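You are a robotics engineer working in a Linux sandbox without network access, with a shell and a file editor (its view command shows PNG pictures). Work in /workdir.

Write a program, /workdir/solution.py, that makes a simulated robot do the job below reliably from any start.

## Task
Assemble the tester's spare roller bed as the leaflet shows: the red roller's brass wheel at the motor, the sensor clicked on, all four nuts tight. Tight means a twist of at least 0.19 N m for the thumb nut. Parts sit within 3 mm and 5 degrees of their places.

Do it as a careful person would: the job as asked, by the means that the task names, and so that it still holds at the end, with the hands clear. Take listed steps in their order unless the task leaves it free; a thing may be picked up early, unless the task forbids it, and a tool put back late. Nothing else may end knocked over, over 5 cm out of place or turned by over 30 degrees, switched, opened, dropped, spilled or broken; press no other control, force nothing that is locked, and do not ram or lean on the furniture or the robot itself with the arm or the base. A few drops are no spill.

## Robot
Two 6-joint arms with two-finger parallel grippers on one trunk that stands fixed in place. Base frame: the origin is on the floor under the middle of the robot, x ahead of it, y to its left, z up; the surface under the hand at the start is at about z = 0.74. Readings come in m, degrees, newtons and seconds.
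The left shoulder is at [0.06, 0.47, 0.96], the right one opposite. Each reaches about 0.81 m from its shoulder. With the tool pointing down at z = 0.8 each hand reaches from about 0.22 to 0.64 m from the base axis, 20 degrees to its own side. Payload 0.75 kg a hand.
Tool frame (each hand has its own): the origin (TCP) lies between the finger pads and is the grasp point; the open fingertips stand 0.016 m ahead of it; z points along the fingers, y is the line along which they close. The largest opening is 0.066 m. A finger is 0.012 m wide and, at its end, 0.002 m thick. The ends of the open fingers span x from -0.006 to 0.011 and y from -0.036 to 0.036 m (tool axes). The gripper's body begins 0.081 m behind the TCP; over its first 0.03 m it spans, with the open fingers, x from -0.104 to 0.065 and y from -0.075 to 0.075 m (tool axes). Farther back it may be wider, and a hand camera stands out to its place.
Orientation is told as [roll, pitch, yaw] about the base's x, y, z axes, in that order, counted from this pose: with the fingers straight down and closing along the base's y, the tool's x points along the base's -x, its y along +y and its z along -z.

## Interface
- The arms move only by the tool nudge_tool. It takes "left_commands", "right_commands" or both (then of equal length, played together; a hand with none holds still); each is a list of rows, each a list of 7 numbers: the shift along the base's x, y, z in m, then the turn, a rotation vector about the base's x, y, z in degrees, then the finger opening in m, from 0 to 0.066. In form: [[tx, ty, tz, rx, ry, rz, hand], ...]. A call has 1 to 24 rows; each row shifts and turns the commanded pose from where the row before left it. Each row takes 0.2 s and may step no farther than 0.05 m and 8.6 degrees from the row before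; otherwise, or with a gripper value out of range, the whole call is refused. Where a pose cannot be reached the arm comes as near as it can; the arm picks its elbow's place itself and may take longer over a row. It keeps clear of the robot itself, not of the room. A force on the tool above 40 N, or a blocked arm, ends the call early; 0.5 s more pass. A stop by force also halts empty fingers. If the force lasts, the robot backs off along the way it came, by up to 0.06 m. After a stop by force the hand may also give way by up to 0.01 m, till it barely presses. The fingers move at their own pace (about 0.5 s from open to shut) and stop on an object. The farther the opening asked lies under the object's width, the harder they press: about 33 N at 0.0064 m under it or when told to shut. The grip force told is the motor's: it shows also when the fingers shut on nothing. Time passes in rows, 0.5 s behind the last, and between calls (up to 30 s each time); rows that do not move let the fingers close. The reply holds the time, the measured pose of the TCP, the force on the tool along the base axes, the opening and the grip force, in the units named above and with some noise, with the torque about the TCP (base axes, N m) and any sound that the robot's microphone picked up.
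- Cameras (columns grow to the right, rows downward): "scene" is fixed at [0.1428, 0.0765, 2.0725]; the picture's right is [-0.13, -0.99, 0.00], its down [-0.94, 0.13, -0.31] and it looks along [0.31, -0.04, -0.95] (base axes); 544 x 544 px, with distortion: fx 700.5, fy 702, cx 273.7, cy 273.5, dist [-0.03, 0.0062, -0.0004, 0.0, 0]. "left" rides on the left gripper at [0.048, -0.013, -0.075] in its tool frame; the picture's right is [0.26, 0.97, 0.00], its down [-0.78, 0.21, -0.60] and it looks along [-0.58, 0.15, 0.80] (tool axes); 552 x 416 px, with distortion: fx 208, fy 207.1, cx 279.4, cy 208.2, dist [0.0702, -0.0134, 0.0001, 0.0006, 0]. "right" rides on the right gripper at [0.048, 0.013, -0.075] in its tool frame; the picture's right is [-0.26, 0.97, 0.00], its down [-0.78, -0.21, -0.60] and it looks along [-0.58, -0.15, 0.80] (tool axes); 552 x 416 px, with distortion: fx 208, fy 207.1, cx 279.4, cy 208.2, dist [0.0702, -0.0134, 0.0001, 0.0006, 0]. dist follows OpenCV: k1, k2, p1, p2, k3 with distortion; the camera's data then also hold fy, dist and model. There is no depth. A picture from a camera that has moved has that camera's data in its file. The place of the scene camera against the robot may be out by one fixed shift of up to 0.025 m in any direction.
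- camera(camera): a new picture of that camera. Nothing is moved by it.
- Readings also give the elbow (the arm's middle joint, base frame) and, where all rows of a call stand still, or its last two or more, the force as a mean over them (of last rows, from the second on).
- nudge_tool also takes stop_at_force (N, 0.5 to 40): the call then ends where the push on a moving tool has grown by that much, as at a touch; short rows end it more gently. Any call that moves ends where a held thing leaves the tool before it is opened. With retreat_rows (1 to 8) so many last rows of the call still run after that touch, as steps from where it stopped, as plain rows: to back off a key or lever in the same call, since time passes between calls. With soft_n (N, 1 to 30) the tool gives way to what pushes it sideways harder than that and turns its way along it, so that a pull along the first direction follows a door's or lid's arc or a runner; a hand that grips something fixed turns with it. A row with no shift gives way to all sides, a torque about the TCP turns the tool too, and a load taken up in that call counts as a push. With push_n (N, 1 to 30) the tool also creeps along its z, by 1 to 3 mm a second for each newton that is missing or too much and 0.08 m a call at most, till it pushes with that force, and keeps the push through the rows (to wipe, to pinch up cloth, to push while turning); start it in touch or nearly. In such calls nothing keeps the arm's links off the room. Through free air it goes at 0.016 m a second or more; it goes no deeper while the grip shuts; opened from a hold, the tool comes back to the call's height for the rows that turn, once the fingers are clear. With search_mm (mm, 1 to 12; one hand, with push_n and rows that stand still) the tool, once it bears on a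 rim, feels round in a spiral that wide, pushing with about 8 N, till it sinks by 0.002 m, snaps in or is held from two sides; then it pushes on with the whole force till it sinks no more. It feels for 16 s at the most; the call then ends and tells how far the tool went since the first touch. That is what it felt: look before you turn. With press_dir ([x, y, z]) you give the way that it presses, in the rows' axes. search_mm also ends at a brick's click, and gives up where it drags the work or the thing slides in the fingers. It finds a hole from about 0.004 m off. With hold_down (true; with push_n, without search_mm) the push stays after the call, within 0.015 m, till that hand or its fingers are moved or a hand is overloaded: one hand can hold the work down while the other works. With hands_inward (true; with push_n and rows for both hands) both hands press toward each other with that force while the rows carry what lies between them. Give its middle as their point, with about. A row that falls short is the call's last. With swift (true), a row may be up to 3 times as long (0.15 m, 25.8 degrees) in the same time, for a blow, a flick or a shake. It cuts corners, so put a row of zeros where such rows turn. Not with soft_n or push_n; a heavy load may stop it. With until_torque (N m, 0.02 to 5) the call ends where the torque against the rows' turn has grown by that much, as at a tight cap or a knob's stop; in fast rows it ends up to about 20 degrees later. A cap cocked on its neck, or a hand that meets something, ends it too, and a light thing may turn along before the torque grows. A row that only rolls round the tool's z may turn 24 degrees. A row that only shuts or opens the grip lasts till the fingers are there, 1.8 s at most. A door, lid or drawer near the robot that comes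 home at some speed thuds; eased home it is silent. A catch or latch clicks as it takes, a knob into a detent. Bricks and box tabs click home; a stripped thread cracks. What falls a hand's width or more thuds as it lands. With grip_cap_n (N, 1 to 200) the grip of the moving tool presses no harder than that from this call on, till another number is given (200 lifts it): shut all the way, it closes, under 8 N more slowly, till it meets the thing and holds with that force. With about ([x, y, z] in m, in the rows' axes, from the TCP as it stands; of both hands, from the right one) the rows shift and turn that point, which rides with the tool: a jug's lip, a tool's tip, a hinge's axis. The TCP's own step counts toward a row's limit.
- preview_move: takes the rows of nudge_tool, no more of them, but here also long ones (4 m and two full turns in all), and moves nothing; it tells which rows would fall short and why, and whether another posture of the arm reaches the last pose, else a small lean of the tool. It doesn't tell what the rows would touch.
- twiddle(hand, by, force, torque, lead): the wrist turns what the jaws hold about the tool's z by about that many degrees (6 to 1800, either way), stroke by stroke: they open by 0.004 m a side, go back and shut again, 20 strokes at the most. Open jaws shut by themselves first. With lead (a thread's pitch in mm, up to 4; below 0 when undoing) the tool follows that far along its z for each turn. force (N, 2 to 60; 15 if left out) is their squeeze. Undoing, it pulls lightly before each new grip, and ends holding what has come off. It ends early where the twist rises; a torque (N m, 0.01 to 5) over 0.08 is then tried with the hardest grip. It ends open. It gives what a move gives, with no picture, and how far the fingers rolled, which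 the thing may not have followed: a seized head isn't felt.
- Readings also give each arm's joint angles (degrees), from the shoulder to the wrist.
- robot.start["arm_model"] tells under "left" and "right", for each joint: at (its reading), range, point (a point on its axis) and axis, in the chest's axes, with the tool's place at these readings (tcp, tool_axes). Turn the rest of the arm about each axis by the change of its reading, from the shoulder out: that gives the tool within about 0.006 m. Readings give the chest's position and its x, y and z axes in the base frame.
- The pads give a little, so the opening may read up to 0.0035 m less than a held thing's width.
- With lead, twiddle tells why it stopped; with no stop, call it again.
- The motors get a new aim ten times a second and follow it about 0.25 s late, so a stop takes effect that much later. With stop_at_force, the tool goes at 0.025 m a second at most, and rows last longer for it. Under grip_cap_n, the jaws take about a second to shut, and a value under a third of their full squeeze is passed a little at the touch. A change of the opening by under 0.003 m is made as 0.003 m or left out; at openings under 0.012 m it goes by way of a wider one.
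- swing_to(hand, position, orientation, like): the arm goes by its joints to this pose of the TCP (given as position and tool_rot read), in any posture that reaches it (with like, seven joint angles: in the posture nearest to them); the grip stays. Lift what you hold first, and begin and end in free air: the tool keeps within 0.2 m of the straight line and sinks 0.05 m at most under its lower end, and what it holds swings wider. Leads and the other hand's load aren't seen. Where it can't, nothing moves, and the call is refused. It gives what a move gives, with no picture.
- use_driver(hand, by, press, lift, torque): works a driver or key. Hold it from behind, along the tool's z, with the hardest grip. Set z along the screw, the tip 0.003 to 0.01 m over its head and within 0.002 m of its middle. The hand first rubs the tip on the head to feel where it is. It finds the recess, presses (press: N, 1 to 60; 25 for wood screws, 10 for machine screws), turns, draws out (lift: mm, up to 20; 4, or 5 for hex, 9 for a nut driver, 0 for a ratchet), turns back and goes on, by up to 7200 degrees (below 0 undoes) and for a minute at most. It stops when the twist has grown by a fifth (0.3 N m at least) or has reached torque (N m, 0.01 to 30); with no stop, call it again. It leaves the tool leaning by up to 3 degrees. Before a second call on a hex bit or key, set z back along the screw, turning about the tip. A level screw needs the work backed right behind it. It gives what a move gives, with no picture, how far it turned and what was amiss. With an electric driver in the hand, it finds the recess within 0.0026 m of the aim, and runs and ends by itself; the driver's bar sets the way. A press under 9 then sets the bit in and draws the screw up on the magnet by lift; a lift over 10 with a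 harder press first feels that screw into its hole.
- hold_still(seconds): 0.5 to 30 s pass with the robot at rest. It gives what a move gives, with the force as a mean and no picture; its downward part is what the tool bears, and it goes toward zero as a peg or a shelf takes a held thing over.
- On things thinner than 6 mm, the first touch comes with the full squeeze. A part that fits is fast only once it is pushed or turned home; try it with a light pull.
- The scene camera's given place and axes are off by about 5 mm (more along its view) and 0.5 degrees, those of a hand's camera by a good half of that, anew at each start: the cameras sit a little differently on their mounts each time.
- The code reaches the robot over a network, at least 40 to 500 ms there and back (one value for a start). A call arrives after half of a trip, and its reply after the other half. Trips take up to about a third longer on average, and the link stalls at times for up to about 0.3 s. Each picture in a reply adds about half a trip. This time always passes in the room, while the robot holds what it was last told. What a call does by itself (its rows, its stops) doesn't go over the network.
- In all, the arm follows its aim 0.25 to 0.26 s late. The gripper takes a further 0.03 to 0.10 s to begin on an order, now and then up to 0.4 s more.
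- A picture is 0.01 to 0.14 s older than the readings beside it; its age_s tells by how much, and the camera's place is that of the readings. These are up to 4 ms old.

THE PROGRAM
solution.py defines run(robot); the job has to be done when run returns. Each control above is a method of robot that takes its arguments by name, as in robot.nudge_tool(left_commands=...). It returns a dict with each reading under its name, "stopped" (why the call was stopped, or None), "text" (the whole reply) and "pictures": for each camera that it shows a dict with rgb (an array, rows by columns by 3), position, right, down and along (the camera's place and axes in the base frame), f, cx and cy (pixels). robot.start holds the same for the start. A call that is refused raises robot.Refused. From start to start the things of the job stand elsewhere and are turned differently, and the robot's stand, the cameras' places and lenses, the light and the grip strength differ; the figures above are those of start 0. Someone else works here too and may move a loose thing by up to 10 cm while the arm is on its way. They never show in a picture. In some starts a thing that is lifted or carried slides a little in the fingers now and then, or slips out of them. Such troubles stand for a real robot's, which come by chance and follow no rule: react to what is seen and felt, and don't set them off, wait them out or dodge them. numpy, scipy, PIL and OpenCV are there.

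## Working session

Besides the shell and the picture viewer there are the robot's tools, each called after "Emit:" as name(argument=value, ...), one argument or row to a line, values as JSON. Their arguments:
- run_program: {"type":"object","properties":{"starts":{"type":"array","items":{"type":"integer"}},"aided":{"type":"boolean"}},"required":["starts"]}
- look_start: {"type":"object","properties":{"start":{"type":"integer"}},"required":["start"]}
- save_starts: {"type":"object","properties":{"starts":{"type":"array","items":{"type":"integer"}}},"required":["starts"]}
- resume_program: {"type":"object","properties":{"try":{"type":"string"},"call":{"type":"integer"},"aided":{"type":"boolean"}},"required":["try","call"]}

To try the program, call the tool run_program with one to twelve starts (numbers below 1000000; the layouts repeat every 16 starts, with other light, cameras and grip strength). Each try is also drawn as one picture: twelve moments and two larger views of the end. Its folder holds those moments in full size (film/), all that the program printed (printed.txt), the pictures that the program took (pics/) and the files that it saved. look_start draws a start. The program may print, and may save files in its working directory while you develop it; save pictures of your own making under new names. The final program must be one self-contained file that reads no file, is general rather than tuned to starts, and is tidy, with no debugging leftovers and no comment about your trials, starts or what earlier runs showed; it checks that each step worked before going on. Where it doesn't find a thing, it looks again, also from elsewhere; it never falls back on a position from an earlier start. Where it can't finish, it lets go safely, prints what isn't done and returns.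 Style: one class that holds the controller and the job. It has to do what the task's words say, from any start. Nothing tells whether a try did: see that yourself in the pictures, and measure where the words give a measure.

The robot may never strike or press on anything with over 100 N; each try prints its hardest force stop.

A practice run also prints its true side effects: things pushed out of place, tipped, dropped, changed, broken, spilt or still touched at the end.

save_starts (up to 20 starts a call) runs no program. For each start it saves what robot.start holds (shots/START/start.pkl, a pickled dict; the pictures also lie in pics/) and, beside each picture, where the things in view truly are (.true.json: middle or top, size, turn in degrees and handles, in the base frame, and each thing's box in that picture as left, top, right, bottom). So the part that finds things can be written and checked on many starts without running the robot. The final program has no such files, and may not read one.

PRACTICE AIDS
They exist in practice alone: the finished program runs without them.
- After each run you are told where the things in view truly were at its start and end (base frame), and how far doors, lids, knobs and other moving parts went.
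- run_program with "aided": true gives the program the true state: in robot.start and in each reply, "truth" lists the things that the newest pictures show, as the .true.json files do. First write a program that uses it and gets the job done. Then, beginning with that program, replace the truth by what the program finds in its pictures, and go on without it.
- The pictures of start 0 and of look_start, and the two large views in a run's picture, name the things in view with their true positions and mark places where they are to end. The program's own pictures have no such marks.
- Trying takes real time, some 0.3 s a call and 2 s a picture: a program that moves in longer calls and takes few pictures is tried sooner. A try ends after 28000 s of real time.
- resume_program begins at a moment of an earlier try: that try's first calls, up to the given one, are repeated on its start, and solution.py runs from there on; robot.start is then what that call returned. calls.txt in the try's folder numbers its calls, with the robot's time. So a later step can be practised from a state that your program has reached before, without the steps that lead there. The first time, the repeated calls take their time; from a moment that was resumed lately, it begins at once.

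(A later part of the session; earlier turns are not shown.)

```bash
cd /workdir; cat src/c_vision.py src/c_wide.py
```

```text
# Fitting a shape's edges to a picture

def make_view(picture):
    rgb = np.asarray(picture["rgb"])
    axes = [picture[name] for name in ("right", "down", "along")]
    return Record(
        T=pose(picture["position"], squared_up(axes)), rgb=rgb,
        image=cv2.GaussianBlur(np.sqrt(rgb.astype(np.float32) / 255 + 0.02), (0, 0), 0.6),
        focus=np.array([picture["f"], picture.get("fy", picture["f"])]),
        centre=np.array([picture["cx"], picture["cy"]]),
        distortion=picture.get("dist", (0, 0, 0, 0, 0)), free=np.ones(rgb.shape[:2], bool))


def project(view, points):
    depth = np.maximum(points[..., 2], MM)
    x, y = points[..., 0] / depth, points[..., 1] / depth
    r = np.minimum(x * x + y * y, 3.3)
    k1, k2, p1, p2, k3 = view.distortion
    gain = 1 + r * (k1 + r * (k2 + r * k3))
    bent = [x * gain + 2 * p1 * x * y + p2 * (r + 2 * x * x),
            y * gain + p1 * (r + 2 * y * y) + 2 * p2 * x * y]
    return np.stack(bent, -1) * view.focus + view.centre


def sample(image, pixels):
    pixels = pixels.astype(np.float32)
    return cv2.remap(image, pixels[..., 0], pixels[..., 1], cv2.INTER_LINEAR,
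                     borderMode=cv2.BORDER_REPLICATE)


def is_free(view, pixels):
    height, width = view.free.shape
    u, v = np.moveaxis(np.rint(np.clip(pixels, 0, (width - 1, height - 1))).astype(int), -1, 0)
    return (u > 2) & (u < width - 3) & (v > 2) & (v < height - 3) & view.free[v, u]


def cover(view, shape, T):
    """Marks what a shape hides in the view, so that nothing is matched there."""
    mask = np.zeros(view.free.shape, np.uint8)
    for solid in shape.solids:
        corners = carry(T, solid)
        points = np.vstack([corners, ((corners[:, None] + corners) / 2).reshape(-1, 3)])
        pixels = project(view, points[points[:, 2] > 5 * MM]).clip(-2000, 2000)
        if len(pixels) > 2:
            cv2.fillConvexPoly(mask, cv2.convexHull(np.rint(pixels).astype(np.int32)), 1)
    view.free = view.free & (cv2.dilate(mask, np.ones((7, 7), np.uint8)) == 0)


def hidden(shape, eye, points):
    """Which points lie behind one of the shape's solids, seen from the eye."""
    normals, offsets = shape.planes[..., :3].reshape(-1, 3), shape.planes[..., 3].ravel() + 1e-4
    a = normals @ eye.astype(np.float32) + offsets
    b = points.astype(np.float32) @ normals.T + offsets
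    with np.errstate(divide="ignore", invalid="ignore"):
        t = a / (a - b)
    size = (len(points),) + shape.planes.shape[:2]
    enter = np.where(a > 0, np.where(b > 0, 2, t), 0).reshape(size).max(2)
    leave = np.where((a <= 0) & (b > 0), t, 1).reshape(size).min(2)
    return (enter < leave).any(1)


def visible_edges(shape, T, others=()):
    """Edge samples of a shape at T in the camera; `others` are shapes in its own frame."""
    eye = inv(T)[:3, 3]
    points, tangents = [shape.points], [shape.tangents]
    for spine, axis, radius in shape.rods:
        sight = eye - spine[0]
        sight -= axis * (sight @ axis)
        ratio = radius / max(np.linalg.norm(sight), radius)
        if ratio < 0.8:
            side = np.cross(axis, unit(sight)) * np.sqrt(1 - ratio ** 2)
            points += [spine + radius * (unit(sight) * ratio + s * side) for s in (-1, 1)]
            tangents.append(np.tile(axis, (2 * len(spine), 1)))
    points, tangents = np.concatenate(points), np.concatenate(tangents)
    for other, place in [(shape, pose()), *others]:
        back = inv(place)
        seen = ~hidden(other, carry(back, eye), carry(back, points))
        points, tangents = points[seen], tangents[seen]
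    return points, tangents


def in_picture(view, T, points, tangents):
    """The samples that show in the view, with their pixels and edge normals."""
    ahead = carry(T, points)
    pixels = project(view, ahead)
    along = project(view, ahead + 1e-4 * tangents @ T[:3, :3].T) - pixels
    long_enough = np.linalg.norm(along, axis=1) * ahead[:, 2] > 0.2e-4 * view.focus[0]
    shown = is_free(view, pixels) & (ahead[:, 2] > 0.015) & long_enough
    return points[shown], pixels[shown], unit(along[shown])[:, ::-1] * (-1, 1)


def match_edges(view, pixels, normals, sigma):
    """For each sample, the offset of the likeliest edge along its normal, and its weight."""
    reach = np.ceil(2.5 * sigma) + 2
    steps = np.arange(-reach, reach + 0.1, 0.5)
    lines = pixels[:, None] + normals[:, None] * steps[:, None]
    along = (normals[:, ::-1] * (1, -1))[:, None]
    profile = sum(sample(view.image, lines + k * along) for k in (-1, 0, 1)) / 3
    slope = np.linalg.norm(profile[:, 2:] - profile[:, :-2], axis=2)
    a, b, c = slope[:, :-2], slope[:, 1:-1], slope[:, 2:]
    offset = steps[2:-2] + 0.25 * (a - c) / np.minimum(a - 2 * b + c, -1e-9)
    weight = ((b >= a) & (b > c)) * b * b / (b * b + 0.025 ** 2)
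    weight = weight * np.exp(-0.5 * (offset / sigma) ** 2)
    best = np.arange(len(pixels)), weight.argmax(1)
    return offset[best], weight[best]


def refine(view, shape, T, guess, doubt, others=(), sigmas=(3, 2, 1.5, 1, 0.7, 0.7)):
    """Pulls the pose T onto the nearest edges, held back by the guess and its covariance."""
    prior = np.linalg.inv(doubt)
    for i, sigma in enumerate(sigmas):
        if i % 2 == 0:
            edges = visible_edges(shape, T, others)
        points, pixels, normals = in_picture(view, T, *edges)
        if len(points) < 10:
            return Record(T=T, information=0 * prior, score=0, support=0)
        offset, weight = match_edges(view, pixels, normals, sigma)
        moved = project(view, carry(T, points[:, None] + 1e-5 * np.eye(3))) - pixels[:, None]
        slope = np.einsum("nkj,nj->nk", moved, normals) * 1e5
        J = np.c_[slope, np.cross(points, slope)]
        weighted = J.T * weight / (2 * sigma) ** 2
        pull = weighted @ offset - prior @ untwist(inv(guess) @ T)
        T = T @ twist(np.linalg.solve(weighted @ J + prior, pull))
    return Record(T=T, information=weighted @ J, score=weight.mean(), support=weight.sum())


def evidence(fit):
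    """Edges found less edges missed: compares fits that show different amounts of a shape."""
    return fit.support * (1 - 0.33 / max(fit.score, 0.01))


def slid_along(view, shape, fit):
    """A clearly better fit of a long shape further along its length, or else None."""
    size = np.ptp(shape.points, axis=0)
    if size.max() < 0.1:
        return None
    axis = np.eye(3)[size.argmax()]
    slid = [fit.T @ pose(axis * shift * MM) for shift in range(-100, 101, 10) if shift]
    best = max((refine(view, shape, T, T, spread(1 + 2 * axis, 0.7)) for T in slid), key=evidence)
    moved = np.linalg.norm((best.T - fit.T)[:3, 3]) > 7 * MM
    return best if moved and evidence(best) > evidence(fit) + 9 else None


def edge_maps(image, free, blur, floor=0.025):
    """Edge strength in eight directions, widened by `blur` pixels."""
    gx, gy = (cv2.Sobel(image, cv2.CV_32F, k, 1 - k, scale=1 / 8) for k in (1, 0))
    xx, yy, xy = (gx * gx).sum(2), (gy * gy).sum(2), (gx * gy).sum(2)
    strength = (xx + yy) / (xx + yy + floor ** 2) * free
    double_angle = np.arctan2(2 * xy, xx - yy)
    maps = []
    for k in range(8):
        edges = (strength * np.exp(4 * np.cos(double_angle - k * np.pi / 4) - 4)).astype(np.float32)
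        edges = cv2.dilate(edges, np.ones((blur // 2 * 2 + 1,) * 2, np.uint8))
        edges = cv2.GaussianBlur(edges, (0, 0), blur / 2)
        maps.append(edges - 0.7 * cv2.GaussianBlur(edges, (0, 0), 3 * blur))
    return np.array(maps)


def direction_of(normals):
    return np.rint(heading(normals.T) * 8 / np.pi).astype(int) % 8


def search(view, shape, guess, doubt, others=(), keep=5):
    """The best fit of a shape among poses drawn around the guess."""
    random = np.random.default_rng(0)
    points, _, normals = in_picture(view, guess, *visible_edges(shape, guess, others))
    fits = [refine(view, shape, guess, guess, doubt, others)]
    if len(points) < 10:
        return fits[0]
    chosen = random.permutation(len(points))[:250]
    points, directions = points[chosen], direction_of(normals[chosen])
    maps, root = edge_maps(view.image, view.free, 4), np.linalg.cholesky(doubt)

    def rate(draws):
        x = draws @ root.T
        turned = points @ Rotation.from_rotvec(x[:, 3:]).as_matrix().transpose(0, 2, 1)
        pixels = project(view, carry(guess, turned + x[:, None, :3]))
        at = np.rint(pixels.clip(0, np.subtract(view.free.shape[::-1], 1))).astype(int)
        return maps[directions, at[..., 1], at[..., 0]].mean(1) - 0.002 * (draws ** 2).sum(1)

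    draws = random.normal(size=(3000, 6)) * 1.2
    for scatter, best in ((0.3, 60), (0.12, 30)):
        draws = draws[np.argsort(-rate(draws))[:best]]
        brood = draws[:, None] + random.normal(size=(best, 40, 6)) * scatter
        brood[:, 0] = draws
        draws = brood[np.arange(best), rate(brood.reshape(-1, 6)).reshape(best, 40).argmax(1)]
    tried = [project(view, carry(fits[0].T, points))]
    for draw in draws[np.argsort(-rate(draws))]:
        T = guess @ twist(root @ draw)
        pixels = project(view, carry(T, points))
        if len(fits) <= keep and all(np.abs(pixels - p).sum(1).mean() > 3 for p in tried):
            tried.append(pixels)
            fits.append(refine(view, shape, T, guess, doubt, others))
    best = max(fits, key=lambda fit: fit.support * fit.score)
    return refine(view, shape, best.T, guess, doubt, others, sigmas=(1.5, 1, 1, 0.7, 0.7))


# Spotting things anywhere on the table, in a view laid flat on a grid

CELL = 2 * MM
GRID = np.stack(np.broadcast_arrays(np.arange(0.17, 0.8, CELL), np.arange(-0.62, 0.56, CELL)[:, None],
                                    TABLE + 0.016), -1)


def tints(view):
    """Red and blue against green, and brightness, as logarithms relative to the table's white."""
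    red, green, blue = np.moveaxis(np.log(view.rgb.astype(np.float32) + 8), -1, 0)
    tint = np.stack([red - green, blue - green, (red + green + blue) / 3], -1)
    seen = tint[view.free]
    pale = (np.abs(seen[:, :2]).sum(1) < 0.5) & (seen[:, 2] >= np.median(seen[:, 2]))
    return tint - np.median(seen[pale] if pale.any() else seen, 0)


def flatten(view):
    pixels = project(view, carry(inv(view.T), GRID))
    free = is_free(view, pixels)
    return Record(edges=edge_maps(sample(view.image, pixels), free, 2), free=free,
                  tints=sample(tints(view), pixels))


def outline_of(shape, count):
    """Points around the main solid as seen from above, and their normals, as complex numbers."""
    corners = shape.solids[0][:, :2].round(6)
    corners = corners[ConvexHull(corners).vertices] @ (1, 1j)
    sides = np.roll(corners, -1) - corners
    ends = np.cumsum(abs(sides))
    along = (np.arange(count) + 0.5) / count * ends[-1]
    i = np.searchsorted(ends, along)
    return corners[i] + sides[i] * (1 - (ends[i] - along) / abs(sides[i])), sides[i] * 1j


def likeness(flat, tint, tolerance):
    return np.exp(-0.5 * (((flat.tints - tint) / tolerance) ** 2).sum(-1)) * flat.free


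def sweep(flat, kind, most):
    """The places where a kind's outline and colour match best: rows of score, x, y, yaw."""
    outline, normals = outline_of(kind.shape, 48)
    inner = outline.mean() + 0.7 * (outline[::2] - outline.mean())
    size, pad = flat.free.shape, 90
    maps = np.r_[flat.edges, [likeness(flat, *kind.tint)]].astype(np.float32)
    maps = np.pad(maps, ((0, 0), (pad, pad), (pad, pad)))
    best, best_yaw = np.zeros(size, np.float32), np.zeros(size)
    for yaw in np.arange(0, np.pi, min(0.2, 4.5 * MM / abs(outline).max())):
        channels = np.r_[np.rint((np.angle(normals) + yaw) * 8 / np.pi) % 8, [8] * len(inner)]
        cells = (np.r_[outline, inner] - outline.mean()) * np.exp(1j * yaw) / CELL + pad * (1 + 1j)
        score = np.zeros(size, np.float32)
        for k, i, j in np.rint([channels, cells.imag, cells.real]).astype(int).T:
            score += maps[k, i:i + size[0], j:j + size[1]]
        best_yaw[score > best] = yaw
        best = np.maximum(best, score)
    best[(GRID[..., 0] < REACH_AHEAD[0]) | (GRID[..., 0] > REACH_AHEAD[1])] = 0
    places = []
    for _ in range(most):
        cell = np.unravel_index(best.argmax(), size)
        places.append((best[cell] / len(outline), *GRID[cell][:2], best_yaw[cell]))
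        local = ((GRID - GRID[cell])[..., :2] @ (1, 1j)) * np.exp(-1j * best_yaw[cell])
        best[(abs(local.real) < 1.3 * np.ptp(outline.real) / 2 + 0.005)
             & (abs(local.imag) < 1.3 * np.ptp(outline.imag) / 2 + 0.005)] = 0
    return places


def runs_on(view, shape, T):
    """How clearly a shape's long edges go on past one of its ends, as a mat's or a table's do."""
    points, tangents = visible_edges(shape, T)
    scores = []
    for side in (-1, 1):
        end = (abs(tangents[:, 0]) > 0.9) & (side * points[:, 0] > 0.068)
        _, pixels, normals = in_picture(view, T, points[end] + (side * 0.05, 0, 0), tangents[end])
        scores.append(match_edges(view, pixels, normals, 0.7)[1].mean() if len(pixels) else 0.3)
    return max(scores)


def spot(view, flat, kind, most):
    """The likeliest things of a kind in a view; a good one has a merit of 1.4 or more."""
    found = []
    for match, x, y, yaw in sweep(flat, kind, most):
        footing = pose((x, y, TABLE), yawed(yaw))
        fits = []
        for stance in kind.stances + kind.tumbles:
            T = inv(view.T) @ footing @ stance
            fits.append(refine(view, kind.shape, T, T, spread(3, tilt_of(kind, stance))))
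        fit = max(fits[:len(kind.stances)], key=lambda fit: fit.score)
        merit = match + max(fit.score, max(fit.score for fit in fits) - 0.05)
        if kind is BAR:
            merit += 0.1 - runs_on(view, kind.shape, fit.T) / 2
        found.append(Record(kind=kind, footing=footing, lifts=[pose()], T=view.T @ fit.T, merit=merit))
    return found


def tray_points(flat):
    """Points along the rims of the yellow trays, and others that mark the ground they cover."""
    def morphed(mask, operation, size):
        return cv2.morphologyEx(mask.astype(np.uint8), operation, np.ones((size, size), np.uint8))

    yellow = morphed(likeness(flat, *TRAY_TINT) > 0.2, cv2.MORPH_CLOSE, 15)
    yellow &= morphed(yellow | ~flat.free, cv2.MORPH_OPEN, 25)
    trays = np.zeros_like(yellow)
    for contour in cv2.findContours(yellow, cv2.RETR_EXTERNAL, cv2.CHAIN_APPROX_SIMPLE)[0]:
        cv2.fillConvexPoly(trays, cv2.convexHull(contour), 1)
    rims = trays * morphed(flat.free, cv2.MORPH_ERODE, 7) > morphed(trays, cv2.MORPH_ERODE, 3)
    return np.r_[GRID[rims][::2] - UP * 0.003, GRID[::8, ::8][trays[::8, ::8] > 0] - UP * 0.03]
```

```bash
cd /workdir; cat src/d_kinds.py src/b_models.py
```

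```text
# The kinds of part. A grip is the tool's pose in the part's frame: `grips` serve to fit the part,
# `rough_grips` only to lay it down elsewhere, in one of its `rests`, each of which has a cost.
# `stances` are the usual ways it lies and `tumbles` the rare ones, `alike` the turns that leave it
# the same. `tilt` and `spin` are the doubts (degrees) about its own axes and the vertical, and
# `lengthwise` how far (mm) a close view may correct it: a bar's ends don't show from close by.
# The fingers open by `gape` more than its width, and may come down `leeway` off its middle.

def new_kind(name, shape, **traits):
    usual = dict(tumbles=[], tumble_weight=0.8, rests=[(pose(), 0)], rough_grips=traits.get("grips"),
                 spin=0, lengthwise=2)
    return Record(name=name, shape=shape, **{**usual, **traits})


def tilt_of(kind, T, slack=1):
    return np.maximum(np.multiply(kind.tilt, slack).clip(0, 10), kind.spin * abs(T[2, :3]))


def laying_cost(kind, grip):
    """How awkward it is to lay a part down again from this grip."""
    leans = [(cost, (rest @ grip)[2, 2]) for rest, cost in kind.rests]
    return min((cost + 10 * (1 + down) for cost, down in leans if down < -0.55), default=np.inf)


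def turned(yaw=0, pitch=0, roll=0):
    roll, pitch, yaw = np.radians([roll, pitch, yaw])
    return pose(R=yawed(yaw) @ turn((roll, 0, 0)) @ turn((0, pitch, 0)))


def grip_at(tips, yaw, pitch=0, roll=0):
    """The grip whose lower fingertip corner is at this height (mm); angles in degrees."""
    height = tips + 6 * abs(np.sin(np.radians(pitch)))
    return pose(UP * height * MM) @ turned(yaw, pitch, roll) @ pose((0, 0, 0.016), DOWN)


def lying(shape, T, height):
    """The turned pose T, centred over the origin and resting on a support this high (mm)."""
    main, everything = carry(T, shape.solids[0]), carry(T, np.vstack(shape.solids))
    return pose((*-main.mean(0)[:2], height * MM - everything[:, 2].min())) @ T


def width_in(shape, grip):
    return np.ptp(carry(inv(grip), shape.solids[0])[:, 1])


def grips_around(shape, yaws):
    """Grips from all sides, with the fingertips a little past the middle of the shape."""
    middle = pose(shape.solids[0].mean(0))
    return [middle @ turned(yaw, pitch) @ grip_at(-2, 0) for yaw in yaws for pitch in range(-180, 180, 15)]


def frame_kind():
    shape = frame_shape()
    return new_kind("frame", shape, tint=((-0.26, 0.06, -0.5), (0.12, 0.1, 0.35)),
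                    stances=[lying(shape, turned(yaw), 2) for yaw in (0, 180)], tilt=(0.5, 0.5, 2))


def sensor_kind():
    shape = sensor_shape()
    on_side = [turned(yaw, pitch=90) for yaw in (0, 180)]
    on_end = [turned(yaw, roll=90) for yaw in (0, 90, 180, 270)]
    grips = [grip_at(-15, yaw, pitch) for yaw in (90, -90) for pitch in range(-16, 17, 8)]
    return new_kind("sensor", shape, tint=((-0.27, 0.53, -0.53), (0.2, 0.2, 0.4)),
                    stances=[lying(shape, pose(), 2)], tilt=(1, 1, 1), spin=8,
                    tumbles=[lying(shape, T, 2) for T in (*on_side, *on_end, turned(roll=180))],
                    alike=[pose(), turned(180)], gape=16 * MM, leeway=6 * MM,
                    grips=grips, rough_grips=grips_around(shape, range(0, 360, 90)),
                    rests=[(pose(), 0)] + [(turned(roll=roll), 10) for roll in (-90, 90)])


def roller_kind(name, wheel, tint):
    grips = [pose((0, 0.006 * wheel, 0)) @ grip_at(0, yaw, pitch, roll) @ pose((0, 0, 0.008))
             for yaw in (-90, 90) for pitch in range(-30, 31, 6) for roll in (-12, 0, 12)]
    stances = [pose(UP * 0.016) @ turned(yaw) for yaw in ((0, 180) if wheel else (0,))]
    alike = [turned(yaw, pitch) for yaw in ((0,) if wheel else (0, 180)) for pitch in range(-24, 25, 4)]
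    return new_kind(name, roller_shape(wheel), tint=tint, stances=stances, tilt=(1.5, 0.01, 5),
                    alike=alike, gape=14 * MM, leeway=9 * MM, grips=grips)


def bar_kind():
    shape = bar_shape()
    on_edge = pose(UP * -BAR_HEIGHT / 2 * MM) @ turned(roll=90)
    leans = list(product((0, 180), range(-36, 37, 12), range(-24, 25, 6)))
    grips = [grip_at(-8.5, yaw, pitch) for yaw in (0, 180) for pitch in range(-30, 31, 6)]
    rough_grips = ([grip_at(-7.5, *lean) for lean in leans]
                   + [on_edge @ grip_at(-2, *lean) for lean in leans])
    rests = [(turned(roll=roll), cost) for roll, cost in ((0, 0), (-40, 0), (-140, 0), (-90, 12))]
    return new_kind("clamp bar", shape, tint=((-0.01, 0.06, -0.08), (0.08, 0.1, 0.4)),
                    stances=[lying(shape, pose(), 8), lying(shape, turned(roll=-90), 2)],
                    tumbles=[lying(shape, turned(roll=roll), 8) for roll in (-13, 13)], tumble_weight=0.52,
                    tilt=(0.5, 2, 3), lengthwise=0.6, alike=[pose(), turned(180)],
                    gape=13 * MM, leeway=5 * MM, grips=grips, rough_grips=rough_grips, rests=rests)


def nut_kind():
    shape, yaws = nut_shape(), range(0, 360, 15)
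    on_side = [turned(yaw, roll=90) for yaw in yaws[::3]]
    grips = [grip_at(-11, yaw, pitch) for yaw in yaws for pitch in range(-32, 33, 8)]
    return new_kind("thumb nut", shape, tint=((0.18, -0.7, -0.4), (0.2, 0.3, 0.6)),
                    stances=[lying(shape, pose(), 2)], tilt=(1, 1, 0.01), spin=12,
                    tumbles=[lying(shape, T, 2) for T in (*on_side, turned(roll=180))],
                    alike=[turned(yaw) for yaw in yaws], gape=12 * MM, leeway=4 * MM,
                    grips=grips, rough_grips=grips + grips_around(shape, yaws[::2]),
                    rests=[(pose(), 0)] + [(turned(pitch=90) @ turned(yaw), 10) for yaw in yaws[::2]])


FRAME, SENSOR, BAR, NUT = frame_kind(), sensor_kind(), bar_kind(), nut_kind()
DRIVE_ROLLER = roller_kind("red roller", True, ((1, -0.07, -0.7), (0.25, 0.2, 0.4)))
IDLE_ROLLER = roller_kind("idle roller", False, ((0.02, 0.04, -1.1), (0.12, 0.12, 0.3)))
TRAY_TINT = (0.16, -0.72, -0.35), (0.12, 0.2, 0.35)

STUDS = np.array([(x, y, STUD_TOP) for x in (-STUD_X, STUD_X) for y in (-RAIL_Y, RAIL_Y)]) * MM
LEAFLET = [(kind, pose(np.multiply(place, MM))) for kind, place in (
    (SENSOR, (0, 0, SENSOR_HEIGHT)),
    (DRIVE_ROLLER, (NOTCHES[0], 0, AXLE_Z)),
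    *((IDLE_ROLLER, (x, 0, AXLE_Z)) for x in NOTCHES[1:]),
    *((BAR, (0, y, RAIL_TOP + BAR_HEIGHT)) for y in (RAIL_Y, -RAIL_Y)),
    *((NUT, stud / MM + UP * NUT_HEIGHT) for stud in STUDS))]

# Shapes, given in millimetres: edge samples to match, and convex solids that hide them

def new_shape(step):
    return Record(step=step, points=[], tangents=[], rods=[], solids=[])


def between(a, b, count):
    return a + np.outer((np.arange(count) + 0.5) / count, b - a)


def add_line(shape, a, b):
    a, b = np.array(a, float), np.array(b, float)
    count = max(1, round(np.linalg.norm(b - a) / shape.step))
    shape.points += list(between(a, b, count))
    shape.tangents += [unit(b - a)] * count


def add_prism(shape, outline, depth):
    near = np.array(outline, float)
    far = near + depth
    for i in range(len(near)):
        add_line(shape, near[i - 1], near[i])
        add_line(shape, far[i - 1], far[i])
        add_line(shape, near[i], far[i])


def add_box(shape, xs, ys, zs):
    add_prism(shape, [(xs[i], ys[j], zs[0]) for i, j in ((0, 0), (1, 0), (1, 1), (0, 1))],
              (0, 0, zs[1] - zs[0]))
    shape.solids.append(list(product(xs, ys, zs)))


def circle(centre, axis, radius, count):
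    u = unit(np.cross(axis, (1.0, 0, 0)))
    angles = 2 * np.pi * (np.arange(count) + 0.5) / count
    spokes = np.outer(np.cos(angles), u) + np.outer(np.sin(angles), np.cross(axis, u))
    return centre + radius * spokes, np.cross(axis, spokes)


def add_circle(shape, centre, radius, axis=UP):
    points, tangents = circle(centre, axis, radius, max(16, int(2 * np.pi * radius / shape.step)))
    shape.points += list(points)
    shape.tangents += list(tangents)


def add_rod(shape, a, b, radius):
    a, b = np.array(a, float), np.array(b, float)
    axis = unit(b - a)
    for end in (a, b):
        add_circle(shape, end, radius, axis)
    count = max(2, int(np.linalg.norm(b - a) / shape.step))
    shape.rods.append((between(a, b, count) * MM, axis, radius * MM))
    shape.solids.append(np.vstack([circle(end, axis, radius, 12)[0] for end in (a, b)]))


def with_planes(shape):
    faces = [np.unique(ConvexHull(solid).equations.round(7), axis=0) for solid in shape.solids]
    most = max(map(len, faces))
    shape.planes = np.array([f[np.arange(most) % len(f)] for f in faces], np.float32)
    return shape


def finished(shape):
    shape.points, shape.tangents = np.array(shape.points) * MM, np.array(shape.tangents)
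    shape.solids = [np.array(solid) * MM for solid in shape.solids]
    return with_planes(shape)


def joined(placed):
    """One shape made of finished shapes, each at its pose."""
    return with_planes(Record(
        points=np.vstack([carry(T, shape.points) for shape, T in placed]),
        tangents=np.vstack([shape.tangents @ T[:3, :3].T for shape, T in placed]),
        rods=[(carry(T, spine), T[:3, :3] @ axis, radius)
              for shape, T in placed for spine, axis, radius in shape.rods],
        solids=[carry(T, solid) for shape, T in placed for solid in shape.solids]))


def surface(shape, T):
    """Points on the edges of a shape at T, and along the tops of its rods."""
    return np.vstack([carry(T, shape.points)]
                     + [carry(T, spine) + UP * radius for spine, _, radius in shape.rods])


RAIL_Y, RAIL_TOP, STUD_X, STUD_TOP, AXLE_Z = 61, 27, 98, 47, 18.7
NOTCHES = (-67, -33, 33, 67)
SENSOR_HEIGHT, BAR_HEIGHT, NUT_HEIGHT, THREAD_PITCH = 23.3, 11.6, 15, 1.25


def frame_shape():
    """Origin on the plate under the sensor's peg; the motor is at -x on the +y side."""
    shape = new_shape(3)
    add_box(shape, (-113.7, 113.7), (-77, 113.7), (-11, 0))
    sides = [-110] + [x + s * 8.45 for x in NOTCHES for s in (-1, 1)] + [110]
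    teeth = [[(a, 10.6), (a, 25.2), (a + 1.4, RAIL_TOP), (b - 1.4, RAIL_TOP), (b, 25.2), (b, 10.6)]
             for a, b in zip(sides[::2], sides[1::2])]
    foot = [(sides[-1], 0), (sides[0], 0)]
    for y in (-RAIL_Y, RAIL_Y):
        add_prism(shape, [(x, y - 8, z) for x, z in foot + sum(teeth, [])[1:-1]], (0, 16, 0))
        for outline in teeth + [foot + [teeth[0][0], teeth[-1][-1]]]:
            shape.solids.append([(x, y + s, z) for x, z in outline for s in (-8, 8)])
        for x in (-STUD_X, STUD_X):
            add_rod(shape, (x, y, RAIL_TOP), (x, y, STUD_TOP - 0.9), 3.75)
            add_circle(shape, (x, y, STUD_TOP + 0.1), 2.95)
    add_box(shape, (-3.9, 3.9), (-7, 7), (0, 6.1))
    add_box(shape, (-3, 3), (-6, 6), (6.1, 8))
    add_rod(shape, (-86.2, 82.9, 19), (-86.2, 110.9, 19), 11.8)
    add_rod(shape, (-86.2, 71.8, 19), (-86.2, 80.2, 19), 5.3)
    return finished(shape)


def sensor_shape():
    """Origin in the middle of the top."""
    shape = new_shape(2)
    add_box(shape, (-9.7, 9.7), (-14.8, 14.8), (-SENSOR_HEIGHT, 0))
    for y in (-7, 7):
        add_circle(shape, (0, y, 0.55), 3.25)
    return finished(shape)


def roller_shape(wheel):
    """Origin in the middle of the body, the axis along y, the brass wheel at +y."""
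    shape = new_shape(3)
    add_rod(shape, (0, -51.3, 0), (0, 51.3, 0), 9.95)
    for s in (-1, 1):
        add_rod(shape, (0, s * 55.05, 0), (0, s * 62.8, 0), 7.9)
    if wheel:
        add_rod(shape, (0, 71.8, 0), (0, 79.6, 0), 12.1)
    return finished(shape)


def bar_shape():
    """Origin in the middle of the top, the length along x."""
    shape = new_shape(4)
    add_box(shape, (-109.9, 109.9), (-8, 8), (-BAR_HEIGHT, 0))
    for x in (-STUD_X, STUD_X):
        add_circle(shape, (x, 0, 0), 4.55)
    return finished(shape)


def nut_shape():
    """Origin in the middle of the top; the narrow collar is underneath."""
    shape = new_shape(2)
    add_rod(shape, (0, 0, -10), (0, 0, 0), 12.6)
    add_rod(shape, (0, 0, -NUT_HEIGHT), (0, 0, -10), 8)
    add_circle(shape, (0, 0, 0), 4.15)
    return finished(shape)


def finger_shape(opening):
    """Both fingers in the tool's frame."""
    tip, heel = (9.1, 0.4, 17), (-0.7, 0, 15.8)
    bend, root, back = (-10.4, 2.7, -10.8), (-22.8, 6.1, -45.3), (18.2, 23.6, -31.5)
    apex, kink, corner = (2.5, 2.05, -1.5), (9.8, 5.4, -37), (-16.9, 7.3, -55.6)
    edges = ((tip, heel), (heel, bend), (bend, root), (tip, back), (apex, kink), (apex, corner),
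             ((2, 7.5, -55.6), corner))
    wedge = [tip, heel, bend, root, back, (18, 5, -31.5), (-24, 7, -58), (-10, 24, -31.5)]
    knuckle = [(x, y, z) for x, z in ((18, -31), (24, -37), (26, -46), (22, -54), (0, -50))
               for y in (6, 28)]
    base = list(product((-24, 18), (7, 30), (-56, -72)))
    shape = new_shape(2.5)
    for side in (-1, 1):
        def placed(points):
            return (np.array(points) + (0, opening / MM / 2, 0)) * (1, side, 1)
        for edge in edges:
            a, b = placed(edge)
            add_line(shape, a, a + (b - a) * (0.8 if edge[1] is back else 1))
        shape.solids += [placed(solid) for solid in (wedge, knuckle, base)]
    return finished(shape)
```

```bash
cd /workdir; cat src/a_geometry.py; cat dev/hook.py dev/x5.py dev/x3.py; cat dev/sb.sh dev/sx.sh dev/lg.sh
```

```text
"""Assembles the spare roller bed: sensor, four rollers, two clamp bars, four thumb nuts.

Parts are located by fitting their edges to the pictures. The bed's frame also serves as the
calibration target for both arms and the scene camera. Poses are 4 x 4 matrices in metres.
"""
from itertools import product
from types import SimpleNamespace as Record

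import cv2
import numpy as np
from scipy.spatial import ConvexHull
from scipy.spatial.transform import Rotation

MM = 0.001
TABLE = 0.74
PLATE_TOP = TABLE + 13 * MM
REACH_AHEAD = 0.2, 0.71
DOWN = np.diag([-1.0, 1.0, -1.0])
UP = np.array([0.0, 0.0, 1.0])
FINGERTIPS = np.array([0.0, 0.0, 0.016])


# Poses

def pose(p=(0, 0, 0), R=None):
    T = np.eye(4)
    T[:3, 3] = p
    if R is not None:
        T[:3, :3] = R
    return T


def turn(vector):
    return cv2.Rodrigues(np.array(vector, float))[0]


def yawed(angle):
    return turn([0, 0, angle])


def heading(v):
    return np.arctan2(v[1], v[0])


def wrap(angle, period=2 * np.pi):
    return (angle + period / 2) % period - period / 2


def unit(v):
    return v / (np.linalg.norm(v, axis=-1, keepdims=True) + 1e-15)


def squared_up(axes):
    """The rotation whose columns are nearest to these axes."""
    u, _, vt = np.linalg.svd(np.transpose(axes))
    return u @ vt


def inv(T):
    return pose(-T[:3, :3].T @ T[:3, 3], T[:3, :3].T)


def carry(T, points):
    return np.asarray(points, float) @ T[:3, :3].T + T[:3, 3]


def twist(x):
    return pose(x[:3], turn(x[3:]))


def untwist(T):
    return np.r_[T[:3, 3], Rotation.from_matrix(T[:3, :3]).as_rotvec()]


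def gap(A, B):
    """The shift and the turn, in base axes, that lead from pose A to pose B."""
    return untwist(pose(B[:3, 3] - A[:3, 3], B[:3, :3] @ A[:3, :3].T))


def spread(mm, degrees, about=None):
    """Covariance of a pose that is uncertain along and about the axes of `about`."""
    sigma = np.r_[np.broadcast_to(mm, 3) * MM, np.radians(np.broadcast_to(degrees, 3))]
    A = np.eye(6)
    if about is not None:
        A[:3, :3] = A[3:, 3:] = about[:3, :3]
        A[:3, 3:] = np.cross(about[:3, 3], about[:3, :3].T).T
    return A @ np.diag(sigma ** 2) @ A.T


def forward(arm, q):
    """The tool's pose and Jacobian at joint angles q."""
    R, t, axes, points = np.eye(3), np.zeros(3), [], []
    for axis, point, angle in zip(arm.axes, arm.points, q - arm.zero):
        axes.append(R @ axis)
        points.append(R @ point + t)
        R = R @ turn(axis * angle)
        t = points[-1] - R @ point
    T = pose(t, R) @ arm.home
    return T, np.vstack([np.cross(axes, T[:3, 3] - points).T, np.transpose(axes)])


def inverse(arm, goal, q):
    """The joint angles next to q that bring the tool to the goal."""
    for _ in range(30):
        T, J = forward(arm, q)
        error = gap(T, goal)
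        if np.abs(error).max() < 1e-6:
            break
        step = np.linalg.solve(J.T @ J + 1e-6 * np.eye(6), J.T @ error)
        q = q + step * min(1, 0.4 / np.abs(step).max())
    return q


exec(open('/workdir/dev/lib.py').read())
import traceback
NOTHING=object(); LOG=[]; WATCH=True
def say(*a):
    print(*a,file=open('log.txt','a'))
class Counted:
    def __init__(s,robot,n=0): s._r=robot; s.n=n; s.start=robot.start; s.Refused=robot.Refused; s.truth=[]; s.last=None
    def __getattr__(s,k):
        f=getattr(s._r,k)
        def g(**kw):
            t=time.time()
            try: r=f(**kw)
            except s.Refused as e: say(s.n,'REFUSED',k,str(e)[:200]); raise
            s.n+=1; s.last=r; print(s.n,k,'%.2f'%t,'%.2f'%(time.time()-t),r.get('time'),file=open('times.txt','a'))
            if r.get('truth'): s.truth=r['truth']
            if 'JOB' in globals() and hasattr(JOB,'state'): pickle.dump((s.n,k,kw,{a:b for a,b in r.items() if a not in('pictures','text')},[(a.aim,a.sag) for a in JOB.arms],JOB.state,[f.name for f in traceback.extract_stack() if f.filename=='all.py']),open('calls.pkl','ab'))
            if r.get('stopped') and 'torque grew' not in r['stopped']: say(s.n,'STOPPED',r['stopped'][:110],[f.name for f in traceback.extract_stack() if f.filename=='all.py'][-4:])
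            for l in r.get('text','').splitlines():
                if k!='camera' and not l.startswith(('time','left_','right_','chest','left joints','right joints','stopped','stops so far')): say(s.n,'TEXT',l[:200])
            return r
        return g
_search=search
_joined=joined
def joined(placed):
    r=_joined(placed); r.placed=placed; return r
def N(): return JOB.robot.n if 'JOB' in globals() else 0
def search(view,shape,guess,doubt,others=(),**k):
    t=time.time(); fit=_search(view,shape,guess,doubt,others,**k)
    i=len(LOG); LOG.append(1)
    say(N(),'   fit%d'%i,getattr(shape,'name','frame' if hasattr(shape,'placed') else 'fingers'),'score %.2f sup %.0f'%(fit.score,fit.support),mmdeg(untwist(inv(guess)@fit.T)))
    os.makedirs('fits',exist_ok=True)
    d={k:v for k,v in vars(view).items() if k not in('image','arm','rgb','free')}
    d['rgb']=cv2.imencode('.jpg',view.rgb,[1,95])[1]; d['free']=cv2.imencode('.png',view.free.astype(np.uint8))[1]
    nm=lambda s:getattr(s,'name',None) or s
    if hasattr(shape,'placed'): shape=Record(placed=[(a.name,T.copy()) for a,T in shape.placed])
    pickle.dump((d,nm(shape),guess,doubt,[(nm(s),T) for s,T in others],fit),open('fits/%03d.pkl'%i,'wb'))
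    return fit
def truth_pose(o):
    T=pose(o['centre'],yawed(np.radians(o['yaw']))); n=o['name']
    if 'frame' in n: T=T@pose((0,-0.0185,0)); T[2,3]=PLATE_TOP
    up={'speed sensor':0.0117,'thumb nut':0.0075,'clamp bar':0.0058}.get(n,0)
    return T@pose((0,-0.008*(n=='drive roller'),up))
class Pk(pickle.Pickler):
    def persistent_id(s,o):
        for n,k in KINDS.items():
            if o is k: return n
class Un(pickle.Unpickler):
    def persistent_load(s,n): return KINDS[n]
def checkpoint(job,name):
    r=job.robot; d=dict(vars(job)); d.pop('robot'); Pk(open('ck_%s.pkl'%name,'wb')).dump((d,r.n,r.truth))
def restore(robot,path):
    global JOB
    d,n,tr=Un(open(path,'rb')).load(); JOB=job=RollerBedJob.__new__(RollerBedJob); vars(job).update(d); job.robot=Counted(robot,n); job.robot.truth=tr; return job
def tell_truth(j,names=None):
    j.look(); tr=j.robot.truth; F=[truth_pose(o) for o in tr if 'frame' in o['name']]
    for o in tr:
        if F and o['name'] in KINDS and o['name']!='roller bed frame':
            p=carry(inv(F[0]),o['centre'])*1e3
            if abs(p[0])<130 and abs(p[1])<100 and (names is None or names in o['name']): say('   TRUE',o['name'],p,'yaw %.0f'%wrap(o['yaw']-np.degrees(heading(F[0][:3,0])),360),'tilt',o['tilt'])
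def watch(name,before=None,after=None):
    f=getattr(RollerBedJob,name)
    def g(s,*a,**k):
        if before:
            m=before(s,*a,**k)
            if m is not None: say(N(),name,*m)
        try: r=f(s,*a,**k)
        except Setback as e:
            if not getattr(e,'told',0): e.told=1; say(N(),'SETBACK in',name,':',e)
            raise
        if after and after(s,r,*a,**k)[0] is not NOTHING: say(N(),' ',name,'->',*after(s,r,*a,**k))
        return r
    setattr(RollerBedJob,name,g)
def _ck(s,tag): checkpoint(s,str(N())); return tag,'t%.0f'%s.reply['time']
def lean_of(T): return 'lean %.0f roll %.0f yaw %.0f'%(np.degrees(np.arccos(np.clip(-T[2,2],-1,1))),np.degrees(np.arcsin(T[2,1])),np.degrees(heading(-T[:3,0])))
watch('fit_part',lambda s,k,seat:_ck(s,'==== %s %s'%(k.name,seat[:2,3]*1e3)))
watch('screw_down',lambda s,n:_ck(s,'===='),lambda s,r,n:('turned %.0f'%n.turned,))
watch('bring_frame_near',lambda s:_ck(s,'===='),lambda s,r:(s.state[BED],'unhandy %.1f'%s.unhandiness(s.state[BED][None])[0]))
watch('calibrate',lambda s:('====',)); watch('recover',lambda s:_ck(s,''))
watch('best_spot',None,lambda s,r:(s.state[BED],r[0],'%.1f'%r[1])); watch('find_frame',None,lambda s,r:(s.state[BED],))
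watch('spot_parts',None,lambda s,r,v,k:[v.arm.name if v.arm else 'scene']+['%s(%.0f %.0f %.2f)'%(p.kind.name[:1]+p.kind.name[-3:],*p.T[:2,3]*1e3,p.merit) for p in s.parts])
watch('pick',lambda s,a,p,g:(a.name,p.T[:3,3]*1e3,'tilt %.0f'%np.degrees(np.arccos(min(1,p.T[2,2]))),lean_of(p.T@g)),lambda s,r,a,p,g:(a.width,mmdeg(untwist(g@p.in_hand))))
watch('free_place',None,lambda s,r,a:(r[:3,3],lean_of(r)))
watch('lower',None,lambda s,r,a,g,h:(r,mmdeg(gap(pose(UP*h)@g,s.tool(a))),lean_of(g),s.reply[a.name+'_force']))
watch('looks_seated',None,lambda s,r,*a:(r,)); watch('holds_fast',None,lambda s,r,*a:(r,))
watch('run_nut',None,lambda s,r,a,n:(a.name,r,'%.0f'%n.turned,a.width,s.twist_on(a))); watch('wring_nut',None,lambda s,r,a:(r,a.width))
for _n in('move','press','take_nut','take_frame','sight_part','sight_held','aim_at','hover','find'): watch(_n)
def run(robot):
    global JOB
    t=time.time(); JOB=j=RollerBedJob(Counted(robot)); j.assemble(); tell_truth(j); say('END t%.0f real %.0f cpu %.0f'%(j.reply['time'],time.time()-t,time.process_time()))
def load_calls(run):
    f=open('/workdir/runs/%s/calls.pkl'%run,'rb'); out=[]
    while True:
        try: out.append(Record(**dict(zip('n k kw r arms state stack'.split(),pickle.load(f)))))
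        except EOFError: return out
watch('make_room',None,lambda s,r,v,b:(r,b.T[:3,3]*1e3)); watch('slide',None,lambda s,r,a,p,w:(p*1e3,w*1e3,lean_of(s.tool(a))))
watch('feel_frame',None,lambda s,r,h:((s.state[BED]*(1e3,1e3,57.3)).round(1),*[np.round(s.reply[a.name+'_force']) for a in s.arms]))
watch('fetch')

watch('check_grip'); watch('accept',None,lambda s,r,v,p,f:(r,'%.2f'%f.score,p.T[:3,3]*1e3,'tilt %.0f'%np.degrees(np.arccos(min(1,p.T[2,2])))) if not r or len(p.lifts)>1 else (NOTHING,))
watch('stays_seated',None,lambda s,r,*a:(r,))
watch('sidestep',None,lambda s,r,v,p,g:('%.0f'%((inv(g)@r)[1,3]*1e3),))
watch('note',lambda s,p,v:None,lambda s,r,p,v:('STRAY',p.kind.name,'%.2f'%p.merit,carry(inv(s.bed()),p.T[:3,3])*1e3) if len(p.lifts)>1 else (NOTHING,))
exec(open('/workdir/dev/hook.py').read())
# recovery test: the fingers open by themselves over the frame, for three of the parts; nuts aren't screwed down
_travel=RollerBedJob.travel; DROPS=None
def travel(s,arm,goal):
    global DROPS,RNG
    if DROPS is None:
        RNG=np.random.default_rng(int(abs(s.robot.start['pictures']['scene']['position'][1])*1e4)); DROPS=set(RNG.choice(9,3,replace=False)); say(N(),'DROPS',DROPS)
    i=len(s.fitted)
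    if arm.held and i in DROPS and traceback.extract_stack()[-2].name=='fit_part':
        DROPS.discard(i); here=s.tool(arm)
        path=s.route(arm,s.raised(arm,here,TRAVEL_HEIGHT),arm.q,0.04)
        path+=s.route(arm,s.raised(arm,goal,TRAVEL_HEIGHT),path[-1],0.02)
        P=carry(inv(s.bed()),[s.tool(arm,q)[:3,3] for q in path]); k=RNG.choice(np.where((abs(P[:,0])<0.15)&(abs(P[:,1]-0.018)<0.135))[0])+1
        s.send({arm.name:np.array(path[:k])+arm.sag}); arm.opening=arm.width+0.006
        s.send({arm.name:np.array(path[k-1:k])+arm.sag}); say(N(),'SETBACK in INJECTED DROP',arm.held.kind.name,P[k-1]*1e3); s.grip(arm,0)
        s.hold_for=s.robot.hold_still(seconds=1); tell_truth(s,[n for n,kk in KINDS.items() if kk is arm.held.kind][0])
        raise Setback('dropped')
    return _travel(s,arm,goal)
RollerBedJob.travel=travel
RollerBedJob.screw_down=lambda s,n:None
def assemble(s):
    try:
        s.persist(s.bring_frame_near)
        for d in range(9):
            try: s.persist(s.add_part,d)
            except Setback as e:
                say(N(),'GAVE UP',d,e); s.recover(); break
    except Setback as e: say(N(),'GAVE UP',e)
    s.recover()
RollerBedJob.assemble=assemble
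exec(open('/workdir/dev/hook.py').read())
# recovery test: the fingers open by themselves on the way, for two of the parts
_travel=RollerBedJob.travel; DROPS=None
def travel(s,arm,goal):
    global DROPS,RNG
    if DROPS is None:
        RNG=np.random.default_rng(int(abs(s.robot.start['pictures']['scene']['position'][1])*1e4)); DROPS=set(RNG.choice(8,2,replace=False)); say(N(),'DROPS',DROPS)
    i=len(s.fitted)
    if arm.held and i in DROPS and traceback.extract_stack()[-2].name=='fit_part':
        DROPS.discard(i); f=RNG.uniform(0,0.45); here=s.tool(arm)
        path=s.route(arm,s.raised(arm,here,TRAVEL_HEIGHT),arm.q,0.04); k=len(path)
        path+=s.route(arm,s.raised(arm,goal,TRAVEL_HEIGHT),path[-1],0.04)
        k+=int(f*(len(path)-k)); s.send({arm.name:np.array(path[:k])+arm.sag}); arm.opening=arm.width+0.006
        s.send({arm.name:np.array(path[k:k+1])+arm.sag}); say(N(),'SETBACK in INJECTED DROP',arm.held.kind.name,s.tool(arm)[:3,3]); s.grip(arm,0)
        raise Setback('dropped')
    return _travel(s,arm,goal)
RollerBedJob.travel=travel
#!/bin/bash
# usage: sb.sh 037 : setbacks, stops and failed tries of each start
for d in /workdir/runs/$1_start*; do echo "== $(basename $d) $(tail -1 $d/log.txt)"; awk '/====/{cur=$4" "$5} /SETBACK|STOPPED|REFUSED|TEXT|(lower|seated|fast) -> False/{if($0!~/heard: snap/){$0=$0; print cur": "$0}}' $d/log.txt | sed 's/hand out of reach, approached as far as the arm can//; s/(the readings are.*)//; s/ lean.*//; s/  */ /g; s/SETBACK in //; s/; the commanded pose[^[]*/ /' | cut -c1-${W:-150} | head -${H:-12}; done
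#!/bin/bash
# usage: sx.sh 042_start93 ... : story of setbacks and strays
for r in "$@"; do echo "== $r"; awk '/====/{cur=substr($4,1,3)} /SETBACK|STOPPED|REFUSED|STRAY|GAVE|accept -> False|stays_seated -> False|sidestep -> -?[1-9]/||(/TRUE/&&drop){print cur": "$0} /INJECTED/{drop=1;next} !/TRUE/{drop=0}' /workdir/runs/$r/log.txt | grep -v "fit_part : dropped\|in move : stopped" | sed 's/hand out of reach, approached as far as the arm can//; s/(the readings are.*)//; s/  */ /g; s/SETBACK in //; s/; the commanded pose[^[]*/ /; s/note -> //; s/\.[0-9]* / /g; s/\.[0-9]*\]/]/g' | cut -c1-${W:-110} | head -${H:-40}; done
#!/bin/bash
# usage: lg.sh run from to [f]   (f: with fits)
awk -v a=$2 -v b=$3 '$1+0>=a && $1+0<=b' /workdir/runs/$1/log.txt | (if [ -z "$4" ]; then grep -v " fit[0-9]"; else cat; fi) | sed 's/hand out of reach, approached as far as the arm can//; s/(the readings are from after.*//; s/  */ /g' | cut -c1-${W:-190}
```

```bash
cd /workdir; H=60 W=130 dev/sx.sh 042_start93 042_start95 042_start94
```

```text
== 042_start93
idl: 170 INJECTED DROP idle roller [-144 105 107 ]
idl: TRUE idle roller [33 1 19 ] yaw 0 tilt 11
idl: TRUE idle roller [-33 0 19 ] yaw 0 tilt 7
cla: 211 accept -> False 0 [ 655 -328 723] tilt 92
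cla: 221 check_grip : the clamp bar isn't held by its middle
cla: 288 INJECTED DROP clamp bar [138 2 107 ]
cla: 338 hover : the clamp bar is out of reach
cla: 347 STRAY clamp bar 1 [ 17 -60 32 ]
cla: 354 accept -> False 0 [266 43 783] tilt 95
cla: 354 sight_part : the clamp bar has moved
cla: 363 STRAY clamp bar 1 [ 18 -60 32 ]
cla: 372 pick : the clamp bar wasn't gripped
: 404 STRAY clamp bar 1 [ 16 -61 32 ]
cla: 411 accept : the clamp bar isn't where it was seen
cla: 423 STRAY clamp bar 1 [ 16 -60 32 ]
cla: 432 pick : the clamp bar wasn't gripped
cla: 455 STRAY clamp bar 1 [-20 65 32 ]
cla: 466 pick : the clamp bar wasn't gripped
cla: 511 STRAY clamp bar 1 [ 25 -60 32 ]
cla: 516 accept : the clamp bar isn't where it was seen
cla: 528 STRAY clamp bar 1 [ 16 -60 32 ]
cla: 536 accept : the clamp bar isn't where it was seen
cla: 559 STRAY clamp bar 1 [-20 64 32 ]
cla: 566 accept -> False 0 [385 50 799] tilt 96
cla: 566 sight_part : the clamp bar has moved
cla: 624 accept -> False 0 [ 281 -414 746] tilt 89
cla: 628 sidestep -> -5
cla: 650 sidestep -> -5
cla: 655 pick : the fingers don't get down to the clamp bar
cla: 655 GAVE UP 6 the fingers don't get down to the clamp bar
== 042_start95
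t51: 43 STOPPED stopped in row 4 (right hand): the arm was blocked ['persist', 'bring_frame_near', 'pull_frame', 'send']
sen: 69 INJECTED DROP sensor [ 0 4 107 ]
sen: TRUE speed sensor [ 0 0 13 ] yaw -179 tilt 0
sen: 78 STRAY sensor 1 [ 2 1 38 ]
red: 117 INJECTED DROP red roller [ 35 -79 107 ]
red: 127 hover : the red roller is out of reach
red: 131 hover : the red roller is out of reach
red: 181 find : no red roller was found
red: 186 hover : the red roller is out of reach
idl: 273 accept : the idle roller isn't where it was seen
idl: 278 STRAY idle roller 1 [ 34 -14 29 ]
idl: 282 accept : the idle roller isn't where it was seen
idl: 287 STRAY idle roller 1 [ 34 -14 29 ]
idl: 292 accept : the idle roller isn't where it was seen
: 318 STRAY idle roller 1 [32 17 29 ]
idl: 333 sight_held : the idle roller doesn't sit in the hand as it should
cla: 458 pick : the fingers don't get down to the clamp bar
cla: 492 stays_seated : the frame isn't where it was seen
cla: 523 find : no clamp bar was found
: 548 STRAY clamp bar 1 [-116 41 32 ]
cla: 553 accept -> False 0 [ 345 -120 807] tilt 83
cla: 553 sight_part : the clamp bar has moved
cla: 559 STRAY clamp bar 1 [-116 41 32 ]
cla: 568 pick : the clamp bar wasn't gripped
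cla: 575 STRAY clamp bar 1 [-116 39 32]
cla: 578 accept -> False 0 [ 317 -117 804] tilt 81
cla: 585 accept : the clamp bar isn't where it was seen
cla: 612 accept -> False 0 [ 403 -123 746] tilt 97
cla: 616 accept : the clamp bar isn't where it was seen
cla: 626 accept : the clamp bar isn't where it was seen
cla: 638 accept : the clamp bar isn't where it was seen
cla: 672 STRAY clamp bar 1 [ 45 -63 32 ]
cla: 678 sidestep -> -5
cla: 683 pick : the clamp bar wasn't gripped
cla: 683 GAVE UP 6 the clamp bar wasn't gripped
== 042_start94
idl: 112 INJECTED DROP idle roller [ 41 109 107 ]
idl: 121 STRAY idle roller 1 [ 39 109 29 ]
cla: 280 INJECTED DROP clamp bar [ 11 -75 107 ]
cla: TRUE clamp bar [ 0 61 33 ] yaw 0 tilt 0
thu: 350 INJECTED DROP thumb nut [-71 10 107 ]
thu: TRUE thumb nut [-101 10 7 ] yaw 21 tilt 180
thu: TRUE thumb nut [-96 -60 54 ] yaw 75 tilt 0
thu: 359 STRAY thumb nut 1 [-102 10 30 ]
thu: 446 fit_part : the thumb nut won't go on
thu: 551 fit_part : the thumb nut won't go on
```

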